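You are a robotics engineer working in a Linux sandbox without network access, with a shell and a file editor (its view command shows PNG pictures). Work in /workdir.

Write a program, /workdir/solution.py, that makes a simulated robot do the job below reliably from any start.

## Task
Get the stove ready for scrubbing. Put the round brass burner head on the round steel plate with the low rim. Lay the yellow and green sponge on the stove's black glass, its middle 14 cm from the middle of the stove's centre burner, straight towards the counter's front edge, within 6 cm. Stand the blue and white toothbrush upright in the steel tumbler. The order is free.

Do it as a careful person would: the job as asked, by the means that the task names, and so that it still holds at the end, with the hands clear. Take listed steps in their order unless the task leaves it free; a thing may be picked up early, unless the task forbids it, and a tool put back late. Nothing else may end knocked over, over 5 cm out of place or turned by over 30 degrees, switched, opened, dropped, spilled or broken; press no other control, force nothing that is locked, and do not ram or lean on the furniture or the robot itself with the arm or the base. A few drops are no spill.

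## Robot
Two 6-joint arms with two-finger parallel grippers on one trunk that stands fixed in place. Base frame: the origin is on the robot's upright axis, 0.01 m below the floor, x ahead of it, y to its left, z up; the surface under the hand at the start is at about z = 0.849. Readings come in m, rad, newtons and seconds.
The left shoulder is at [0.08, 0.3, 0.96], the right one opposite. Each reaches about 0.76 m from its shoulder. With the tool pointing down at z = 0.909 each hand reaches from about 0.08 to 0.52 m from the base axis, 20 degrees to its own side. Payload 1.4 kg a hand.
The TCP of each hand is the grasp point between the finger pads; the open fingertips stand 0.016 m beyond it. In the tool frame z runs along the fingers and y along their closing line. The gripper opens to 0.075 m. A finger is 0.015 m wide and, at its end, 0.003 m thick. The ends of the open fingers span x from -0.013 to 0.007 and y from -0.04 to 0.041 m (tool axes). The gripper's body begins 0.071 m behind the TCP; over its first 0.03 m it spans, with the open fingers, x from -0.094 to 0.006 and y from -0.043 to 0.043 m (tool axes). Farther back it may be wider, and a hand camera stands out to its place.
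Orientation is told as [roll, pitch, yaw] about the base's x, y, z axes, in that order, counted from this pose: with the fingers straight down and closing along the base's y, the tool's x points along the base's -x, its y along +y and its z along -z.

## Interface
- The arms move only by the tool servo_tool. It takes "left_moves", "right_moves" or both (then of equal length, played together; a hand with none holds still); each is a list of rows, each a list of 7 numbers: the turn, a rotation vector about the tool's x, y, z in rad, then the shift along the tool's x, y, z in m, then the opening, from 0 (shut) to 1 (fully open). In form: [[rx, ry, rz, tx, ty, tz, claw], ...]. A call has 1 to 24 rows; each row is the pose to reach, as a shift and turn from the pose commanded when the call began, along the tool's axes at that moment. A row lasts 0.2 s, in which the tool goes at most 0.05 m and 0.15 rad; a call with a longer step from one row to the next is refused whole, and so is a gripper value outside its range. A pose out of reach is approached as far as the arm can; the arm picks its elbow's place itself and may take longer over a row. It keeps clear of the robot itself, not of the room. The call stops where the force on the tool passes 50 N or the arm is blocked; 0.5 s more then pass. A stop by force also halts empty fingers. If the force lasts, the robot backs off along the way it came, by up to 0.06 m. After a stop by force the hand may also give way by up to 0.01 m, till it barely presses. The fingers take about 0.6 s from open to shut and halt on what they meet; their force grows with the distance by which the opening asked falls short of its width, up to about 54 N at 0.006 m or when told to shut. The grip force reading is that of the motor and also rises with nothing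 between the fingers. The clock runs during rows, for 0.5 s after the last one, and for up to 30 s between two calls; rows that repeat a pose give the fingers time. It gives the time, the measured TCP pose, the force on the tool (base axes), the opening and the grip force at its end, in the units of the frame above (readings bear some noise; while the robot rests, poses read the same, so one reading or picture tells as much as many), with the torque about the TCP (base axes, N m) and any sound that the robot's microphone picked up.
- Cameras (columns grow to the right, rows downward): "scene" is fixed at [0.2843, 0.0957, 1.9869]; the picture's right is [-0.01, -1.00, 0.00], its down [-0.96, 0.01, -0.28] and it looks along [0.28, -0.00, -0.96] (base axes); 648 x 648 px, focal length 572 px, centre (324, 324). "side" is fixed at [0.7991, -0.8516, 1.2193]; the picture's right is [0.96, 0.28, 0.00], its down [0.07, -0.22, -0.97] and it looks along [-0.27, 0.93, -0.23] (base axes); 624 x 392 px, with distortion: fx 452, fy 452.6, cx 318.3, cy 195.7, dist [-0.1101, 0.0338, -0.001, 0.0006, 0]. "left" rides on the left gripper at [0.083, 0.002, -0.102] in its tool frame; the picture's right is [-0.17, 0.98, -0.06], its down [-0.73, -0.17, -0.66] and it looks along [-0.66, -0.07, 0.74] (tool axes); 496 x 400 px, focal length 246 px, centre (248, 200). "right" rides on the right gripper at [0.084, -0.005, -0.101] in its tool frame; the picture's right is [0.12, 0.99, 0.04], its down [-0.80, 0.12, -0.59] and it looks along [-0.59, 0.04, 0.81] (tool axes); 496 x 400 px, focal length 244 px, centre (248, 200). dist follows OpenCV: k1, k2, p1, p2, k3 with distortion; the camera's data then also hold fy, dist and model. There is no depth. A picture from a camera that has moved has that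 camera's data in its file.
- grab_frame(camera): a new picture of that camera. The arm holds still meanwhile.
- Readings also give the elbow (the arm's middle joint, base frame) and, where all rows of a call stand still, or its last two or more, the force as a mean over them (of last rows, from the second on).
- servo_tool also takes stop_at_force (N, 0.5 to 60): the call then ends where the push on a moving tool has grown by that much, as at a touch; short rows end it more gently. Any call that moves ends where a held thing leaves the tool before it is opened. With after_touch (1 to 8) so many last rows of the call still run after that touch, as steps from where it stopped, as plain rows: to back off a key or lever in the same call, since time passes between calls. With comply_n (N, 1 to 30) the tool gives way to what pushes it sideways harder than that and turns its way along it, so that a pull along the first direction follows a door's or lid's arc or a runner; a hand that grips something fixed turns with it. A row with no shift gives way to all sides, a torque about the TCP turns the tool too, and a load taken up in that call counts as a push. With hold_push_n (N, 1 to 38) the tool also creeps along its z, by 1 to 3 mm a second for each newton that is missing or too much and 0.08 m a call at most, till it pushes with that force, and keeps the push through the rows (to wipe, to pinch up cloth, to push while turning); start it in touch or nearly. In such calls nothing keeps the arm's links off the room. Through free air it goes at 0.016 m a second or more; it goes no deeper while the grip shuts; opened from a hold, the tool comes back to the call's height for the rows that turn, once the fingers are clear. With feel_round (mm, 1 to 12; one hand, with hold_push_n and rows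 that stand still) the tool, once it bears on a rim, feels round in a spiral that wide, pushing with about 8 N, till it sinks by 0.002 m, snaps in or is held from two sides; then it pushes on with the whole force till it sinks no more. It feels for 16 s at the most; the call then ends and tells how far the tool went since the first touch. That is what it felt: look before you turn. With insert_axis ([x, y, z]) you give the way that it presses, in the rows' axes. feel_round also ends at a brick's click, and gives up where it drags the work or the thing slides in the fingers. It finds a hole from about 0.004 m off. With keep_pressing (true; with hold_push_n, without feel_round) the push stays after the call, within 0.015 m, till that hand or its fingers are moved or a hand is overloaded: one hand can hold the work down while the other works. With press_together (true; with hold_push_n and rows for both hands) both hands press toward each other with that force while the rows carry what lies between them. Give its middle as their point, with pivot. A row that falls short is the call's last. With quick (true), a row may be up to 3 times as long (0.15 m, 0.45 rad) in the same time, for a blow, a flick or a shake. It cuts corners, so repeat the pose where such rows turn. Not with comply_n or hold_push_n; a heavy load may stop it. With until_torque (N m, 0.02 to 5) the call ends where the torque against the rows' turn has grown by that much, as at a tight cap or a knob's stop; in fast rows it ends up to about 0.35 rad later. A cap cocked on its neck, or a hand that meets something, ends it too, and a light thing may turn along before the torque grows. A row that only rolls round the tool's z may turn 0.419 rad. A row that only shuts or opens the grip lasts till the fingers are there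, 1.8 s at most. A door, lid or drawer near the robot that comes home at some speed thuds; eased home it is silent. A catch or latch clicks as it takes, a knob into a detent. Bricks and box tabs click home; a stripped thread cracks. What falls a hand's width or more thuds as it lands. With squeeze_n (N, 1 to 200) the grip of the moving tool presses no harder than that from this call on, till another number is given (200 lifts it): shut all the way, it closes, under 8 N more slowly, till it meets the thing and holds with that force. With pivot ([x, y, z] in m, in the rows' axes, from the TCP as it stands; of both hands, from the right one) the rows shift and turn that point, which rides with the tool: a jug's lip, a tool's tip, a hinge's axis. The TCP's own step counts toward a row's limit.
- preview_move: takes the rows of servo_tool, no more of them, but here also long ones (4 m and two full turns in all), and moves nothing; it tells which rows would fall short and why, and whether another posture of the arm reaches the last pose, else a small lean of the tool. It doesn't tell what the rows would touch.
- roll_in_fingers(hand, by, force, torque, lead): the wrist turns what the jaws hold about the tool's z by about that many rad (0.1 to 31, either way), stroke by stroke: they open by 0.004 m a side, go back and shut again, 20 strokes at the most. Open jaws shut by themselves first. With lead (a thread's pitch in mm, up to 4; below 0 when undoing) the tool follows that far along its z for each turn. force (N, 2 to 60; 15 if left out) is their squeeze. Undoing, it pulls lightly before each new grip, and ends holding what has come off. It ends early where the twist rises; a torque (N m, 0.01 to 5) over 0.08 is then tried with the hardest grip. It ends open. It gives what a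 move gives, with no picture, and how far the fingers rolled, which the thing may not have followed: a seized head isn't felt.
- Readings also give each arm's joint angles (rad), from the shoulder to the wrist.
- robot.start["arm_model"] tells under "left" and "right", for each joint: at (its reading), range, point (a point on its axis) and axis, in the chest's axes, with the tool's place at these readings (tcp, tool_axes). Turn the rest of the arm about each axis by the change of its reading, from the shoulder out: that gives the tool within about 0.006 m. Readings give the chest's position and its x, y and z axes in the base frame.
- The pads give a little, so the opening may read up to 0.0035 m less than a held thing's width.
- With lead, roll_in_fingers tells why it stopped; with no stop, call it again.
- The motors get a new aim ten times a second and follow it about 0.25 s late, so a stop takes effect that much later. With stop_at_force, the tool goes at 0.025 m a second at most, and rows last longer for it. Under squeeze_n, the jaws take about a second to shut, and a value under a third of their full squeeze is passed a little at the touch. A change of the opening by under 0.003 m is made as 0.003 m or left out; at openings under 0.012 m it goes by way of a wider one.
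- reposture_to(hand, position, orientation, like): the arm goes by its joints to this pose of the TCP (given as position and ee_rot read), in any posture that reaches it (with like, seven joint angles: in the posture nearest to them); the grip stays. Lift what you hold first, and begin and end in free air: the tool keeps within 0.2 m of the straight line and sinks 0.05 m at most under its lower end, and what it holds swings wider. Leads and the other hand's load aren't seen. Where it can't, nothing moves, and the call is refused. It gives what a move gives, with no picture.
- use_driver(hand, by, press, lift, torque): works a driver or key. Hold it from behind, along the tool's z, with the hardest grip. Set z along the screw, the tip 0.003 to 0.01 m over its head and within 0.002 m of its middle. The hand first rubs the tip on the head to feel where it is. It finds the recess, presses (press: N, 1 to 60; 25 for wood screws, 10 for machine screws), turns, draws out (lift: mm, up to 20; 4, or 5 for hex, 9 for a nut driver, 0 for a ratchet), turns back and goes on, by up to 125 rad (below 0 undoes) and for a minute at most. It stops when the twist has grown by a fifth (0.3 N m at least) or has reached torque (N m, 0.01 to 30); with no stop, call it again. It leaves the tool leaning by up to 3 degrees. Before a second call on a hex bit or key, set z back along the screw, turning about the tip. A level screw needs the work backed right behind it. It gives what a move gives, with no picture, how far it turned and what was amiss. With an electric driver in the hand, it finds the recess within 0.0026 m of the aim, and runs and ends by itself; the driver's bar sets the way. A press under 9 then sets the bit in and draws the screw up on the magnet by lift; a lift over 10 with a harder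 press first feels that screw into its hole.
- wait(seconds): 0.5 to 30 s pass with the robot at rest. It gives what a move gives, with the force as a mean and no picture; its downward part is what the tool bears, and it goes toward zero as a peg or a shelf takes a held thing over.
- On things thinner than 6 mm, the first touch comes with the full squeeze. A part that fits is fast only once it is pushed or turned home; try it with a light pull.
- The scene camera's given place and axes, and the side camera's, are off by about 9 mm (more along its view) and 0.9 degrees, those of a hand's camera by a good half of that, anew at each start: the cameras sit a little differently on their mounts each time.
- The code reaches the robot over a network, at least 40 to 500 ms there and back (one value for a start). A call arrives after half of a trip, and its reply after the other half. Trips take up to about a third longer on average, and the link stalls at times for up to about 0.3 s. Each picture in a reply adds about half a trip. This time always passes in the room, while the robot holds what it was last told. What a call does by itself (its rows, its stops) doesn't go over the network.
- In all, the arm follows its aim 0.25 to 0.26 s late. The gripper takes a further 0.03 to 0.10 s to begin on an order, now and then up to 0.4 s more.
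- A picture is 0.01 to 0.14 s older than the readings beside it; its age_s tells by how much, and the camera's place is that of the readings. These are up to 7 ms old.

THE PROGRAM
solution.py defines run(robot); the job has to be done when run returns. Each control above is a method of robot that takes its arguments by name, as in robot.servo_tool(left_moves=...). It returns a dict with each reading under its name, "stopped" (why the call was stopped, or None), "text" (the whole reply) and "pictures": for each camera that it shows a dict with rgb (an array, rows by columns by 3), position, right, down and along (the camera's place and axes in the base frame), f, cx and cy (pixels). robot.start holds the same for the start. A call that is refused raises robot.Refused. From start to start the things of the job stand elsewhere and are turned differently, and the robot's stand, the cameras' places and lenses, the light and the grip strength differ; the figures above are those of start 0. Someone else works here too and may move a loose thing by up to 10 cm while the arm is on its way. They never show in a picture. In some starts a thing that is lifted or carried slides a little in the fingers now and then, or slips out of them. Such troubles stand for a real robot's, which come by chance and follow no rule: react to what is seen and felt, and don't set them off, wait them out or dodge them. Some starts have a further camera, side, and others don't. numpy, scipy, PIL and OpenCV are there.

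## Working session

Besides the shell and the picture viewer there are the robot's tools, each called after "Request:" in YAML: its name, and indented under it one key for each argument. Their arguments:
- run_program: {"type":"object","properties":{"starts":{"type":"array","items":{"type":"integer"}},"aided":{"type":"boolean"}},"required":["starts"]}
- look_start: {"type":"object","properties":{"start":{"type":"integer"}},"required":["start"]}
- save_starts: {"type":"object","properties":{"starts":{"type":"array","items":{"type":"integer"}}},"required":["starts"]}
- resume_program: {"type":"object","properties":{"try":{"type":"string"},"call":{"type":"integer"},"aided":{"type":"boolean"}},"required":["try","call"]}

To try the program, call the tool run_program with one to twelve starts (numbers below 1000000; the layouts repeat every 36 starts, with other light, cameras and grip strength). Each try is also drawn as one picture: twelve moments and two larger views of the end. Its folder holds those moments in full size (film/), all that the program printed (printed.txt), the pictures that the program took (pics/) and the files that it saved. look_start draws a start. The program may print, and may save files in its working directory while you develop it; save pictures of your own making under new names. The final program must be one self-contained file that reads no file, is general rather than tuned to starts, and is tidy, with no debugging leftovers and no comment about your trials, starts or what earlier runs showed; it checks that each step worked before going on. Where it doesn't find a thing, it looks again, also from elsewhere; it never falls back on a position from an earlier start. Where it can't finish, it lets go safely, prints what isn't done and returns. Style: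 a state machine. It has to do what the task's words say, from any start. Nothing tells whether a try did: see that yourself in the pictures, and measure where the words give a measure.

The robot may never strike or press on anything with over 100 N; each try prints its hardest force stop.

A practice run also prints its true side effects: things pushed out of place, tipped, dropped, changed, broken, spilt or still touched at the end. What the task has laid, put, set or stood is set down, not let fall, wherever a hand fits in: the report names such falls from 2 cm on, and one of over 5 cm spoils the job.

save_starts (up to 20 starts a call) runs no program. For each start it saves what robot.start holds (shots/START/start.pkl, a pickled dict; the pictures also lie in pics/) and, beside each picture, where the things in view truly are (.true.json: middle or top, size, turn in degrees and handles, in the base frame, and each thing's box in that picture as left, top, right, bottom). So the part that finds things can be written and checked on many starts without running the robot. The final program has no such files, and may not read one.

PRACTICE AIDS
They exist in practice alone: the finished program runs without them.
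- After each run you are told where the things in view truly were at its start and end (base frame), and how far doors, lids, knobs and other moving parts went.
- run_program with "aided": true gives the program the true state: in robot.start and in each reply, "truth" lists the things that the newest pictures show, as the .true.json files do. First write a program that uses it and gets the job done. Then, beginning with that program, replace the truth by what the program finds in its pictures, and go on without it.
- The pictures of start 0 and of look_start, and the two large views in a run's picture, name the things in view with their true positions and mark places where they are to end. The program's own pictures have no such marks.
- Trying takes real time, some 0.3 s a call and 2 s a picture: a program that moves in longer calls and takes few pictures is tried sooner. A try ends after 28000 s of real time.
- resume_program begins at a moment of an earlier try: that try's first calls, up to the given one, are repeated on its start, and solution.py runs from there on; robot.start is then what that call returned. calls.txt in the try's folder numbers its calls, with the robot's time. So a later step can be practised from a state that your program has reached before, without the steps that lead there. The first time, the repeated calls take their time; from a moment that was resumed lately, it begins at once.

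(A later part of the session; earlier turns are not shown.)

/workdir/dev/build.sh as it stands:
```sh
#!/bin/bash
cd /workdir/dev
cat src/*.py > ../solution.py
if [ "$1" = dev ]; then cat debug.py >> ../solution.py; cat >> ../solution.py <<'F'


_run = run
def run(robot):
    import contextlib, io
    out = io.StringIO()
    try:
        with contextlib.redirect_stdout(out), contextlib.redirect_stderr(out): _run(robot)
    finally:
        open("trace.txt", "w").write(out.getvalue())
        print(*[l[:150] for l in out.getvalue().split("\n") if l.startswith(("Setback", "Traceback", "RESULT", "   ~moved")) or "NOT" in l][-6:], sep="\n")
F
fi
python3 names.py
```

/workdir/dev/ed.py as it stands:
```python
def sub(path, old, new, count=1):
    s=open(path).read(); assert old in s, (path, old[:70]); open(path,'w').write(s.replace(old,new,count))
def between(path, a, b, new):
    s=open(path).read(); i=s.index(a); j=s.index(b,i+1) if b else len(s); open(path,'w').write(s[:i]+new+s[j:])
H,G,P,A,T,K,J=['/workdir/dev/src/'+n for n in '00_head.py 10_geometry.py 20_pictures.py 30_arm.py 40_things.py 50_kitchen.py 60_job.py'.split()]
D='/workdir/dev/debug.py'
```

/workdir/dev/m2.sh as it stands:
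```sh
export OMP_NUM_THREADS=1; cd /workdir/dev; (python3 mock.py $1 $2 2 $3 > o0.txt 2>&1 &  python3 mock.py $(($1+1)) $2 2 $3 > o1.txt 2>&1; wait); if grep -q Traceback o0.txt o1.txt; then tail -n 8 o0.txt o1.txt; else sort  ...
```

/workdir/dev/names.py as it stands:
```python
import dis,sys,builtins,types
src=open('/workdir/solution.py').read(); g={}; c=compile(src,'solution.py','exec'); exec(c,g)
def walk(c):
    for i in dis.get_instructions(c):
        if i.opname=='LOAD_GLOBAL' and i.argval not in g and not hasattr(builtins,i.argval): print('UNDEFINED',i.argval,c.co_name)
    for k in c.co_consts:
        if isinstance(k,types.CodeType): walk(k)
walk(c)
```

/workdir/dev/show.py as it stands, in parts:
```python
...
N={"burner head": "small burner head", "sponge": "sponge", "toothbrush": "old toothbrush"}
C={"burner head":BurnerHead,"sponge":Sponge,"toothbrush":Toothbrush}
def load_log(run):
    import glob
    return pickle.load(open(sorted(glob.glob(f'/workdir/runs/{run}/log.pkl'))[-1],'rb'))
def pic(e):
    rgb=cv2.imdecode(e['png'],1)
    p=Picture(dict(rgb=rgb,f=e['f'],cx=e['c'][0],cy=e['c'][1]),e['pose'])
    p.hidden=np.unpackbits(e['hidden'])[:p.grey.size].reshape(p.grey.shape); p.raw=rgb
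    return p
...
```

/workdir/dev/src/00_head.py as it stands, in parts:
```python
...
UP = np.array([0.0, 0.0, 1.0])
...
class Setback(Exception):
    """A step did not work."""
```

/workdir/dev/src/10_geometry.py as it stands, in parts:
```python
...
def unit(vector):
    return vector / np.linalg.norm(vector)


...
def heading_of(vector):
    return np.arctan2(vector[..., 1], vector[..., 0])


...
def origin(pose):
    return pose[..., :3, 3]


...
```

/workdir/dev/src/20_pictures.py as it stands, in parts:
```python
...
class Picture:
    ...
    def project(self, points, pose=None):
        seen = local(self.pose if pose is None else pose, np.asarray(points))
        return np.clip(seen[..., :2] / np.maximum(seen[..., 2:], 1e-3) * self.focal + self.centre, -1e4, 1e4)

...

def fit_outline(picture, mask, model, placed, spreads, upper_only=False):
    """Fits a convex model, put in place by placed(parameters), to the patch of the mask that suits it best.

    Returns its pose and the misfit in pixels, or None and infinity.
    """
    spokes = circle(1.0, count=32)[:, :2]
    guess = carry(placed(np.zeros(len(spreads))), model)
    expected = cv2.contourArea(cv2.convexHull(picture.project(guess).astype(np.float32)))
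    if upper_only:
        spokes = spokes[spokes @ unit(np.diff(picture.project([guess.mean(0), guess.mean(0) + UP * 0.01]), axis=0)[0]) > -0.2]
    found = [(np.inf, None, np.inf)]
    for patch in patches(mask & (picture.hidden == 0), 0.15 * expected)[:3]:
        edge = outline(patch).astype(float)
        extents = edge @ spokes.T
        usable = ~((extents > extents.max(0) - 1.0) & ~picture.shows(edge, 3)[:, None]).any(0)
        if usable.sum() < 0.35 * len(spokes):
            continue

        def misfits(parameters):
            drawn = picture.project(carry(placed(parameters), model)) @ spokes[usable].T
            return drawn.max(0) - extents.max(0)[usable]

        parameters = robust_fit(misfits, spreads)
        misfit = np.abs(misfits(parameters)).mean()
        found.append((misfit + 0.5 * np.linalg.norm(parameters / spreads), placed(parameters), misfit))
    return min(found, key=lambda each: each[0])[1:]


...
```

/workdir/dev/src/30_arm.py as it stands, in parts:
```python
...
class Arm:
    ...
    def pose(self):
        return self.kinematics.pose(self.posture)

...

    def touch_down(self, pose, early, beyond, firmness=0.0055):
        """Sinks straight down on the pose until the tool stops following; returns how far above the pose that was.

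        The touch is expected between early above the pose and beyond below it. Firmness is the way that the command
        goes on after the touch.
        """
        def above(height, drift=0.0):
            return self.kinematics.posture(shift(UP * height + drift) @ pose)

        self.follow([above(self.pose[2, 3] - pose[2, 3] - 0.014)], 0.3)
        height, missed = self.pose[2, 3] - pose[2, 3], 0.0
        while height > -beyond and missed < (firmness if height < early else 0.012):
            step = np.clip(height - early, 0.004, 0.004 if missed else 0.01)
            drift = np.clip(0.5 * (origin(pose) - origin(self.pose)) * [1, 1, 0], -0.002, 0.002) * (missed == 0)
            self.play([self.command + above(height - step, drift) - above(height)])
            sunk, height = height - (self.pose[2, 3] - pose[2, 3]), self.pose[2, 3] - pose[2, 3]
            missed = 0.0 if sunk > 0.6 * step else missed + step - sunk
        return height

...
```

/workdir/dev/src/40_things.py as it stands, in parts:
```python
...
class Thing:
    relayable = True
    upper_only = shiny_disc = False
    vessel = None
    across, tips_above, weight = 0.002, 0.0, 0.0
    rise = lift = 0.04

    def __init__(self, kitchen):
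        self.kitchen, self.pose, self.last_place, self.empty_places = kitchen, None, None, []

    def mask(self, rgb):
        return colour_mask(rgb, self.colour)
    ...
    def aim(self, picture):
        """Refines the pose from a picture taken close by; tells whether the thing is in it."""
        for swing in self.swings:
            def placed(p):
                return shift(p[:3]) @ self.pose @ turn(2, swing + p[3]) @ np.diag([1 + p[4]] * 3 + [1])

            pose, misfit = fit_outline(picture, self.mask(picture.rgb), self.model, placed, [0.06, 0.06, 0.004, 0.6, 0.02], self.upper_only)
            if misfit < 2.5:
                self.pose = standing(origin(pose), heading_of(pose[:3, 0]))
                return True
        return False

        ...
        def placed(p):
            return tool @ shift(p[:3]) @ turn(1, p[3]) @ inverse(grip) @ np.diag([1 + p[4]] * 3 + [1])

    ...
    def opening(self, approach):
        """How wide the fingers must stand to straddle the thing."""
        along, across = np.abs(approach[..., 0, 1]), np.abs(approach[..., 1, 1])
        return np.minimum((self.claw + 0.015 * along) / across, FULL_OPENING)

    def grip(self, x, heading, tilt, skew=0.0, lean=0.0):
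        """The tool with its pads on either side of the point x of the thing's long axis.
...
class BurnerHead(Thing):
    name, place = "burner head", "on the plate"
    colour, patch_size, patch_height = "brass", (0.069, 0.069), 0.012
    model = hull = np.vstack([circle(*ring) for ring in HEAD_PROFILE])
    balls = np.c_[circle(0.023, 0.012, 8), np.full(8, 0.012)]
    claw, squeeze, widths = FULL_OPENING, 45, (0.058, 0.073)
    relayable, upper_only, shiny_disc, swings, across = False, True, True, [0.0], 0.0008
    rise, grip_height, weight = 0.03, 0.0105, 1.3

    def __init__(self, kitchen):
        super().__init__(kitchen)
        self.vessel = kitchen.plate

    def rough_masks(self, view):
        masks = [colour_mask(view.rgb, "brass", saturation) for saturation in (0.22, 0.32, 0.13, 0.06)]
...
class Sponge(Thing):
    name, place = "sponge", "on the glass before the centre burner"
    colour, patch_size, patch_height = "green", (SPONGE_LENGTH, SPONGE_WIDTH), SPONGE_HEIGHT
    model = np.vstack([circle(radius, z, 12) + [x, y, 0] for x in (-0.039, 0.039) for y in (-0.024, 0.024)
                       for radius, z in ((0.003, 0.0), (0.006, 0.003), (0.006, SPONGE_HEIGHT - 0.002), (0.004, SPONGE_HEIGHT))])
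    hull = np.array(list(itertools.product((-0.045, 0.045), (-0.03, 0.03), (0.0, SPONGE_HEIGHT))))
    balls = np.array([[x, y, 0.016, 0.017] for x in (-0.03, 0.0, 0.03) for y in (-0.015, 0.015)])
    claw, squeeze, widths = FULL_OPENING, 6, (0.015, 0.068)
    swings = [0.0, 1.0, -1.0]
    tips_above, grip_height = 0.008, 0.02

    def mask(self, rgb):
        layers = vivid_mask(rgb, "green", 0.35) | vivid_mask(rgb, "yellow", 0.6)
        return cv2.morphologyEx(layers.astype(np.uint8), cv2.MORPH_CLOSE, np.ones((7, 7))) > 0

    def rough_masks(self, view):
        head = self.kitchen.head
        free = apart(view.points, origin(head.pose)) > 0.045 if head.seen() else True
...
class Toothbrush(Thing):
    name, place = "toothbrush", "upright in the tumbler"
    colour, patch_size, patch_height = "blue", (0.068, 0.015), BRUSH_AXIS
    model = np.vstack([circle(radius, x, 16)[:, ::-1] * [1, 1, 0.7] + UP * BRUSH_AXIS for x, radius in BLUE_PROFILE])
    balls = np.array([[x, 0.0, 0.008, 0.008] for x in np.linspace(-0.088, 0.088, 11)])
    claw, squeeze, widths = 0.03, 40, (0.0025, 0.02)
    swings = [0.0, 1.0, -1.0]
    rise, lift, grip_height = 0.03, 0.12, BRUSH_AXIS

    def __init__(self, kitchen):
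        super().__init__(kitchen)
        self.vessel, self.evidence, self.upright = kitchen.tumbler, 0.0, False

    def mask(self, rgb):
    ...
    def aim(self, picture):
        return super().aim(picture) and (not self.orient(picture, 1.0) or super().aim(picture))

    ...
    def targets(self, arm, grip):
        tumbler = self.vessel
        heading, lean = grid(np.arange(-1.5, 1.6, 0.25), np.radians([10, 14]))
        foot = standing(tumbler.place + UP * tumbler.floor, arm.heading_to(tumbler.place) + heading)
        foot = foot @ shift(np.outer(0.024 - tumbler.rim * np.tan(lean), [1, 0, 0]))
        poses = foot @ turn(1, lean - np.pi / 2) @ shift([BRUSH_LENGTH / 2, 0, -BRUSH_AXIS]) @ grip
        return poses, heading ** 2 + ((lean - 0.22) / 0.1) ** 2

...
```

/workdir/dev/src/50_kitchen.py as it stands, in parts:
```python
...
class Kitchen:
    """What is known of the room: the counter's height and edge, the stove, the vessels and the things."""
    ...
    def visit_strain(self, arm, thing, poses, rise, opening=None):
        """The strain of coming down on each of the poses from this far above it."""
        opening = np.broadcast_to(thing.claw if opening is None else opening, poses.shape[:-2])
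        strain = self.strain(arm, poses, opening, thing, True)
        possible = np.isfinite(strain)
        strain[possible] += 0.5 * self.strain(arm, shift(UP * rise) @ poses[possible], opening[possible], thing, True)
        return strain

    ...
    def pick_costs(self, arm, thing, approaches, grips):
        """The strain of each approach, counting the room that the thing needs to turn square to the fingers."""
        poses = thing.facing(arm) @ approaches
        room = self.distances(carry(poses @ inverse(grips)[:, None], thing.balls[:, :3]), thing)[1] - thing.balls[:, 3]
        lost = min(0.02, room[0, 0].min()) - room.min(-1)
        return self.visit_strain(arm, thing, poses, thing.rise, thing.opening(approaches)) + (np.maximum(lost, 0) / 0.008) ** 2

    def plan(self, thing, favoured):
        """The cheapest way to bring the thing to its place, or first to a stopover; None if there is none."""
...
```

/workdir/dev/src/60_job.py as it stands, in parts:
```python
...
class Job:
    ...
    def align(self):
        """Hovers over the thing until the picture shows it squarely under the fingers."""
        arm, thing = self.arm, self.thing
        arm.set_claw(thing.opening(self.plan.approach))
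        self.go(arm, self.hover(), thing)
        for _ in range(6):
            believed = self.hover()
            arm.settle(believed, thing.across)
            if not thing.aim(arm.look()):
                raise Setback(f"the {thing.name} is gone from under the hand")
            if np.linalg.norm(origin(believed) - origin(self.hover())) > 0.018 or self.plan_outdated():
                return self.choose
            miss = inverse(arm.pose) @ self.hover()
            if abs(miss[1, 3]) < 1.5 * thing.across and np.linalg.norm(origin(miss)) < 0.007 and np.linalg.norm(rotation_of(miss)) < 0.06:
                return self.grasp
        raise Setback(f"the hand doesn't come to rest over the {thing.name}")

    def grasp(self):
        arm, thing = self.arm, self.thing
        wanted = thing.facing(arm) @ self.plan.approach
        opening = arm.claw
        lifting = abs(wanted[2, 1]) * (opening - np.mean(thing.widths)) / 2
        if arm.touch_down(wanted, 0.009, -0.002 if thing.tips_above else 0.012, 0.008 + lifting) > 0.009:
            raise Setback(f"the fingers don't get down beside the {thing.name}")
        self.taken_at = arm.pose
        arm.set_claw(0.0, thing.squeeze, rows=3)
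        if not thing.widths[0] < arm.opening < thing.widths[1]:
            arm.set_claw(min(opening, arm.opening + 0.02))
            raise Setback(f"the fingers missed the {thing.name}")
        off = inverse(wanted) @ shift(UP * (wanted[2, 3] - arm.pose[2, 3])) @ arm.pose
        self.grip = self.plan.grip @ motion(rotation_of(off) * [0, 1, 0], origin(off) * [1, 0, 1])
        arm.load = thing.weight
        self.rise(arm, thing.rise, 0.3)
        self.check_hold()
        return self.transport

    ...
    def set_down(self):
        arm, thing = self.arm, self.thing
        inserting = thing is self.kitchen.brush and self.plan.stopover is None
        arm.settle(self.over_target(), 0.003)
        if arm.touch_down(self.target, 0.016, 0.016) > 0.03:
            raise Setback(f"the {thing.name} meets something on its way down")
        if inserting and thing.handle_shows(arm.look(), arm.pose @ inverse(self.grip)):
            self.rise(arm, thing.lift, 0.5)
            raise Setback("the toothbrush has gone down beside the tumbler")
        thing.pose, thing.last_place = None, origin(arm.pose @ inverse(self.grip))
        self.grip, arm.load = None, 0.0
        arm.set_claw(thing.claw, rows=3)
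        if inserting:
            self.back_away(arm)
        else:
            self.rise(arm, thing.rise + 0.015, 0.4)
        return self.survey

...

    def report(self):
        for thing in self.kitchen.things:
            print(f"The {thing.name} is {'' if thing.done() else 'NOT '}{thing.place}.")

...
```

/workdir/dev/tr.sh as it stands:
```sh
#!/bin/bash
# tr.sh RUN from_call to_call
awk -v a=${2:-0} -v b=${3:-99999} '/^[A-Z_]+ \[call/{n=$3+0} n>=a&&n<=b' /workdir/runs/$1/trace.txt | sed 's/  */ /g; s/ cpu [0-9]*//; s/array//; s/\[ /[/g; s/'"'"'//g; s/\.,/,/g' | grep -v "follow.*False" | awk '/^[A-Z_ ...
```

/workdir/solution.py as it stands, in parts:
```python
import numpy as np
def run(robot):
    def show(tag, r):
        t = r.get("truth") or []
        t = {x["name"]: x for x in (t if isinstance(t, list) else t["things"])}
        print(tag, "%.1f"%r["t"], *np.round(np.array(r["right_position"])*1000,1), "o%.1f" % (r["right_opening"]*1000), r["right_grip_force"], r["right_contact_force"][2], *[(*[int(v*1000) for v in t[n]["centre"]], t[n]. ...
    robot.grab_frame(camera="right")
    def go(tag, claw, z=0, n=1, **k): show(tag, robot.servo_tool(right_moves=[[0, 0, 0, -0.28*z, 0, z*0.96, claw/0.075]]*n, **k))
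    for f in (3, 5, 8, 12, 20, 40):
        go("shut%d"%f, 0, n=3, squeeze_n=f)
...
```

```bash
cd /workdir/dev; python3 - <<'E'
from ed import *
sub(T,"claw, squeeze, widths = 0.03, 40, (0.0025, 0.02)","claw, squeeze, widths = 0.03, 11, (0.0025, 0.02)")
sub(T,"np.radians([10, 14]))","np.radians([6, 11]))")
sub(T,"0.024 - tumbler.rim * np.tan(lean)","0.025 - tumbler.rim * np.tan(lean)")
sub(T,"heading ** 2 + ((lean - 0.22) / 0.1) ** 2","heading ** 2 + ((lean - 0.1) / 0.1) ** 2")
sub(J,"arm.touch_down(self.target, 0.016, 0.016) > 0.03","arm.touch_down(self.target, 0.016, 0.016, 0.002 if inserting else 0.0055) > 0.03")
sub(A,"early, beyond, firmness=0.0055)","early, beyond, firmness)")
E
W=130 ./tr.sh 012_start1 70 125
```

```text
RECOV 72:
SURVE 73: found plate [-2. 1.6] tumbler [-2.6 3.4] | burner DONE err [-3.1 -0.5 -6.1] | sponge err [-0.6 -0.3 -4.6] | toothb err [-3.2 1.3 ;
CHOOS 75: plan sponge (cost 2.93, left, tilt 48, x 0.028, q, ([11, 24, 111, 3, 27, 27.]), skew 0 lean 0, stop, None);
APPRO 75: aim True misfit 1.04 scale 1.003 err [-3.8 0.5 -3.4];
ALIGN 79: settle 0 miss [-0.5 0.3 1.3]; aim False misfit 3.76 scale 0.957 err [-3.8 0.5 -3.4];Setback: the sponge is gone from under the hand;
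RECOV 82:
SURVE 83: found plate [-2. 1.6] tumbler [-2.6 3.4] | burner DONE err [-3.1 -0.5 -6.1] | sponge err [-0.9 -0.7 -4.6] | toothb err [-3.3 1.2 ;
CHOOS 85: plan sponge (cost 2.93, left, tilt 48, x 0.028, q, ([11, 24, 111, 4, 28, 28.]), skew 0 lean 0, stop, None);
APPRO 85: aim True misfit 1.16 scale 1.001 err [-2.6 0.2 -4.1];
ALIGN 89: settle 0 miss [-2. -0.5 0.9]; aim False misfit 3.26 scale 0.962 err [-2.6 0.2 -4.1];Setback: the sponge is gone from under the hand;
RECOV 92:
SURVE 93: found plate [-2. 1.6] tumbler [-2.6 3.4] | burner DONE err [-3.6 -0. -6.1] | sponge err [-0.6 -0.3 -4.6] | toothb err [-3.6 1.1 -;
CHOOS 95: plan sponge (cost 2.93, left, tilt 48, x 0.028, q, ([11, 24, 111, 3, 27, 27.]), skew 0 lean 0, stop, None);
APPRO 95: aim True misfit 1.12 scale 1.002 err [-3.3 0.4 -4. ];
ALIGN 99: settle 0 miss [-0.8 1.7 1.2]; aim False misfit 3.97 scale 0.959 err [-3.3 0.4 -4. ];Setback: the sponge is gone from under the hand;
RECOV 102:
SURVE 103: found plate [-2. 1.6] tumbler [-2.6 3.4] | burner DONE err [-3.1 -0.5 -6.1] | sponge err [-1. -0.1 -4.6] | toothb err [-3.8 1. -4;
CHOOS 105: plan sponge (cost 2.93, left, tilt 48, x 0.028, q, ([11, 24, 111, 3, 27, 27.]), skew 0 lean 0, stop, None);
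APPRO 105: aim True misfit 1.34 scale 1.001 err [-2.3 0.4 -4.1];
ALIGN 109: settle 0 miss [-1.7 0.7 1.9]; aim False misfit 3.55 scale 0.961 err [-2.3 0.4 -4.1];Setback: the sponge is gone from under the hand;
RECOV 112:
SURVE 113: found plate [-2. 1.6] tumbler [-2.6 3.4] | burner DONE err [-3.1 -0.5 -6.1] | sponge err [-0.8 -0.7 -4.6] | toothb err [-3.2 1.3 ;
CHOOS 115: plan sponge (cost 2.93, left, tilt 48, x 0.028, q, ([11, 24, 111, 3, 27, 27.]), skew 0 lean 0, stop, None);
APPRO 115: aim True misfit 1.29 scale 1.001 err [-2.4 0.3 -4.3];
ALIGN 119: settle 0 miss [-1.2 -0. 1.1]; aim False misfit 3.80 scale 0.960 err [-2.4 0.3 -4.3];Setback: the sponge is gone from under the hand;
RECOV 122:
SURVE 123: found plate [-2. 1.6] tumbler [-2.6 3.4] | burner DONE err [-3.1 -0.5 -6.1] | sponge err [-0.8 0.3 -4.6] | toothb err [-3.6 1.1 -;
CHOOS 125: plan sponge (cost 2.93, left, tilt 48, x 0.028, q, ([11, 24, 111, 3, 27, 28.]), skew 0 lean 0, stop, None);
APPRO 125: aim True misfit 1.35 scale 1.001 err [-3. 0.1 -4.3];
```

```bash
cd /workdir/dev; ./build.sh dev; cat fitshow.py lib.py; python3 fitshow.py 012_start1:76,012_start1:80 2 1.0; cp m1.png a.png; python3 show.py 012_start1 78,82 2 1.0; python3 -c "
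import cv2,numpy as np
cv2.imwrite('m1.png',np.vstack([cv2.imread('a.png'),cv2.imread('m1.png')]))"
```

```text
"""fitshow.py run:n,... cols scale"""
from show import *
ims=[]; cache={}
for a in sys.argv[1].split(','):
    run,n=a.split(':'); 
    if run not in cache: cache={run:load_log(run)}
    e=next(e for e in cache[run] if e['n']>=int(n)); p=pic(e); im=draw(e,False)
    if e['cam']!='scene' and e['believed'] is not None and e['grip'] is None:
        t=C[e['thing']](Kitchen([])); t.pose=e['believed']; t.evidence=9; ok=t.aim(p)
        m=t.mask(p.rgb); cs,_=cv2.findContours(m.astype(np.uint8),cv2.RETR_LIST,cv2.CHAIN_APPROX_NONE); cv2.drawContours(im,cs,-1,(255,0,0),1)
        cv2.polylines(im,[cv2.convexHull(p.project(carry(t.pose,t.model)).astype(np.int32))],True,(255,0,255) if ok else (0,255,255),1)
    if e['cam']=='scene':
        c=np.array(e['truth'][sys.argv[4] if len(sys.argv)>4 else 'steel tumbler']['centre']); u,v=p.project(c).astype(int); im=cv2.resize(cv2.getRectSubPix(p.raw,(124,100),(float(u),float(v))),(496,400),interpolation=cv2.INTER_CUBIC)
    ims.append(cv2.resize(im[...,::-1],(496,400)))
cv2.imwrite('m1.png',mont(ims,int(sys.argv[2]),float(sys.argv[3])))
import glob
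from common import *
from mont import mont
exec(''.join(open(f).read() for f in sorted(glob.glob('/workdir/dev/src/*.py'))))
np.set_printoptions(precision=3,suppress=True,linewidth=200)

def tilt_of(tool): return np.arctan2(-tool[..., 2, 0], -tool[..., 2, 2])
def slant_of(plan): return "s%.0f l%.0f" % (np.degrees(wrap(heading_of(plan.approach[:3, 1]) - heading_of(plan.grip[:3, 1]))), np.degrees(np.arcsin(plan.approach[2, 1])))
```

View /workdir/dev/m1.png

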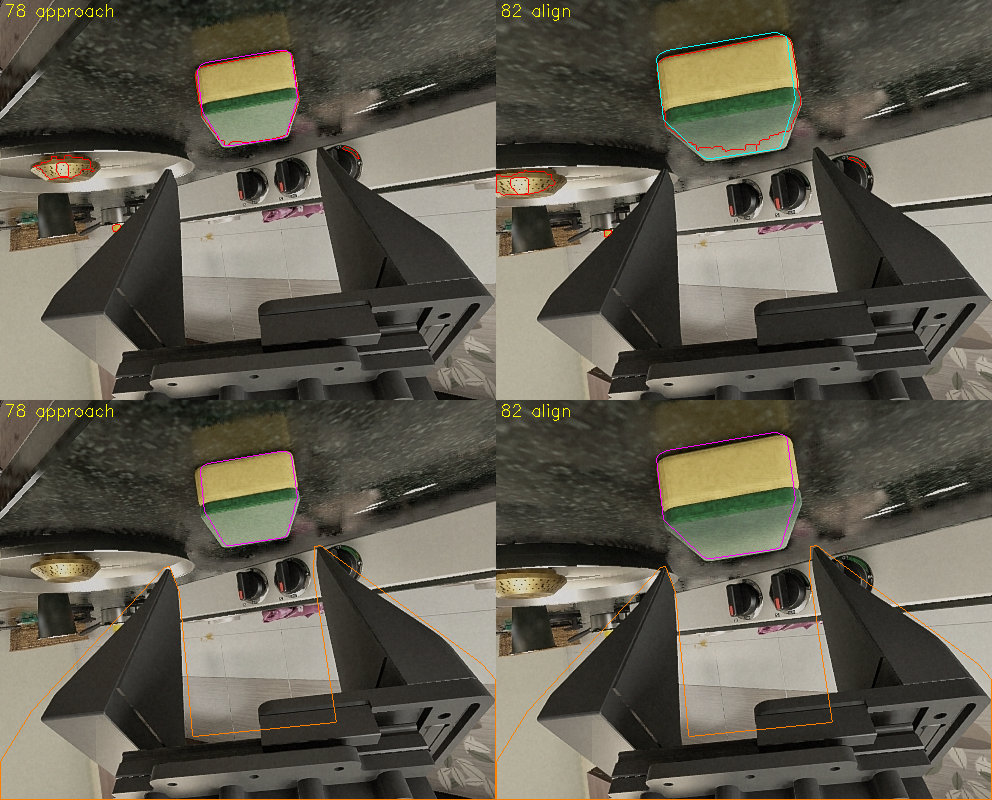

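```bash
cd /workdir/dev; python3 - <<'E'
from ed import *
sub(P,'''def fit_outline(picture, mask, model, placed, spreads, upper_only=False):
    """Fits a convex model, put in place by placed(parameters), to the patch of the mask that suits it best.

    Returns its pose and the misfit in pixels, or None and infinity.
''','''def fit_outline(picture, mask, model, placed, spreads, trust):
    """Fits a convex model, put in place by placed(parameters), to the patch of the mask that suits it best.

    Trust holds the weights of the outline's lower side, which reflections blur, and of its upper one, which sheen does.
    Returns the pose and the misfit in pixels, or None and infinity.
''')
between(P,"    if upper_only:\n","    found = [(np.inf, None, np.inf)]",'''    upward = spokes @ unit(np.diff(picture.project([guess.mean(0), guess.mean(0) + UP * 0.01]), axis=0)[0])
    weights = np.select([upward < -0.2, upward > 0.3], trust, 1.0)
''')
sub(P,'''[:, None]).any(0)
        if usable.sum() < 0.35 * len(spokes):''','''[:, None]).any(0) & (weights > 0)
        if usable.sum() < 0.35 * np.count_nonzero(weights):''')
sub(P,"return drawn.max(0) - extents.max(0)[usable]","return (drawn.max(0) - extents.max(0)[usable]) * weights[usable]")
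sub(T,"    upper_only = shiny_disc = False\n","    shiny_disc, trust = False, (1.0, 1.0)\n")
sub(T,"self.upper_only","self.trust",2)
sub(T,"relayable, upper_only, shiny_disc, swings, across = False, True, True, [0.0], 0.0008","relayable, shiny_disc, trust, swings, across = False, True, (0.0, 1.0), [0.0], 0.0008")
sub(T,'''    swings = [0.0, 1.0, -1.0]
    tips_above''','''    swings, trust = [0.0, 1.0, -1.0], (1.0, 0.3)
    tips_above''')
sub(T,"        self.kitchen, self.pose, self.last_place, self.empty_places = kitchen, None, None, []\n","        self.kitchen, self.pose, self.last_place = kitchen, None, None\n        self.empty_places, self.failed_plans = [], []\n")
sub(K,'''        return self.visit_strain(arm, thing, poses, thing.rise, thing.opening(approaches)) + (np.maximum(lost, 0) / 0.008) ** 2''','''        failures = sum(np.linalg.norm(approaches - plan.approach, axis=(-2, -1)) < 0.25 for plan in thing.failed_plans if plan.arm is arm)
        return self.visit_strain(arm, thing, poses, thing.rise, thing.opening(approaches)) + (np.maximum(lost, 0) / 0.008) ** 2 + 0.25 * failures ** 2''')
sub(J,'''                raise Setback(f"the {thing.name} is gone from under the hand")''','''                raise self.failure(f"the {thing.name} is gone from under the hand")''')
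sub(J,'''raise Setback(f"the hand doesn't come to rest over the {thing.name}")''','''raise self.failure(f"the hand doesn't come to rest over the {thing.name}")''')
sub(J,'''raise Setback(f"the fingers don't get down''','''raise self.failure(f"the fingers don't get down''')
sub(J,'''raise Setback(f"the fingers missed''','''raise self.failure(f"the fingers missed''')
sub(J,'''    def report(self):''','''    def failure(self, reason):
        """A setback that speaks against the planned grip."""
        self.thing.failed_plans.append(self.plan)
        return Setback(reason)

    def report(self):''')
E
cat show.py | head -30; cat > aims.py <<'E'
"""aims.py THING RUNS: re-run aim on all logged hand pictures"""
from show import *
name=sys.argv[1]; N={"burner head": "small burner head", "sponge": "sponge", "toothbrush": "old toothbrush"}
np.set_printoptions(formatter={'float':lambda v:'%.0f'%v})
for run in sys.argv[2:]:
    run=run.split('/')[-1]; out=[]
    for e in load_log(run):
        if e['cam']!='scene' and e['thing']==name and e['believed'] is not None and e['grip'] is None and e['state'] in('approach','align') and len(out)<4:
            t=C[name](Kitchen([])); t.pose=e['believed']; t.evidence=9
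            import lib; f=lib.fit_outline; r=[]
            lib.fit_outline=lambda *a: (r.append(f(*a)),r[-1])[1]
            ok=t.aim(pic(e)); lib.fit_outline=f
            out.append('%.1f %s h%.0f'%(r[-1][1],(origin(t.pose)-e['truth'][N[name]]['centre'])[:2]*1000,np.degrees(heading_of(t.pose[:3,0]))))
    print(run,*out,sep=' | ')
E
python3 aims.py sponge ../runs/01[12]_*
```

```text
"""show.py run sel out [cols scale]: montage of logged pictures with believed model (magenta) and true centre (cyan). sel: comma list of call numbers or state/thing filter"""
from lib import *
import pickle,sys
from mont import mont
N={"burner head": "small burner head", "sponge": "sponge", "toothbrush": "old toothbrush"}
C={"burner head":BurnerHead,"sponge":Sponge,"toothbrush":Toothbrush}
def load_log(run):
    import glob
    return pickle.load(open(sorted(glob.glob(f'/workdir/runs/{run}/log.pkl'))[-1],'rb'))
def pic(e):
    rgb=cv2.imdecode(e['png'],1)
    p=Picture(dict(rgb=rgb,f=e['f'],cx=e['c'][0],cy=e['c'][1]),e['pose'])
    p.hidden=np.unpackbits(e['hidden'])[:p.grey.size].reshape(p.grey.shape); p.raw=rgb
    return p
def draw(e,marks=True):
    p=pic(e); im=p.raw.copy()
    if marks:
        cs,_=cv2.findContours(p.hidden,cv2.RETR_LIST,cv2.CHAIN_APPROX_NONE); cv2.drawContours(im,cs,-1,(255,128,0),1)
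        if e['thing'] and e['cam']!='scene':
            pose=e['believed'] if e['grip'] is None else e['tool']@inverse(e['grip'])
            if pose is not None:
                cv2.polylines(im,[cv2.convexHull(p.project(carry(pose,C[e['thing']].model)).astype(np.int32))],True,(255,0,255),1)
    cv2.putText(im,'%d %s'%(e['n'],e['state']),(4,16),0,.55,(255,255,0),1)
    return im
if __name__=='__main__':
    L=load_log(sys.argv[1]); sel=sys.argv[2].split(',')
    if sel==['list']:
        print([(e['n'],e['state'][:5],e['cam'][0]) for e in L]); sys.exit()
    es=[e for e in L if str(e['n']) in sel]
    m=mont([draw(e,len(sys.argv)<6)[...,::-1] for e in es],int(sys.argv[3]) if len(sys.argv)>3 else 3,float(sys.argv[4]) if len(sys.argv)>4 else 1)
011_start1 | 0.7 [-6 3] h156 | 1.1 [-4 3] h155 | 0.6 [-7 3] h156 | 1.2 [-4 4] h156
011_start2 | 0.6 [-11 -11] h30 | 0.8 [-10 -9] h29
011_start3 | 0.5 [-8 1] h171 | 0.6 [-6 2] h170
011_start5 | 0.4 [-4 2] h154 | 0.7 [-3 3] h153
011_start6 | 0.4 [-2 -3] h81 | 0.4 [-3 -6] h81 | 0.4 [-2 -5] h81 | 1.5 [-20 9] h-175
011_start7 | 0.4 [-5 -7] h37 | 0.6 [-6 -5] h37
012_start1 | 0.6 [-6 3] h156 | 1.2 [-5 3] h155 | 0.5 [-6 2] h155 | 1.1 [-5 3] h155
012_start10 | 0.4 [1 -7] h89 | 0.4 [-1 -8] h88
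012_start11 | 0.4 [-5 -4] h38 | 0.6 [-7 -3] h37
012_start12 | 0.6 [-1 6] h96 | 0.7 [-1 7] h95
012_start2 | 0.5 [-10 -10] h29 | 0.7 [-9 -8] h29
012_start9 | 0.4 [-1 -6] h77 | 0.5 [-3 -5] h78
```

```bash
cd /workdir/dev; ./build.sh dev; (timeout 250 bash m2.sh 0 3 | tail -4)
```

```text
(no output)
```

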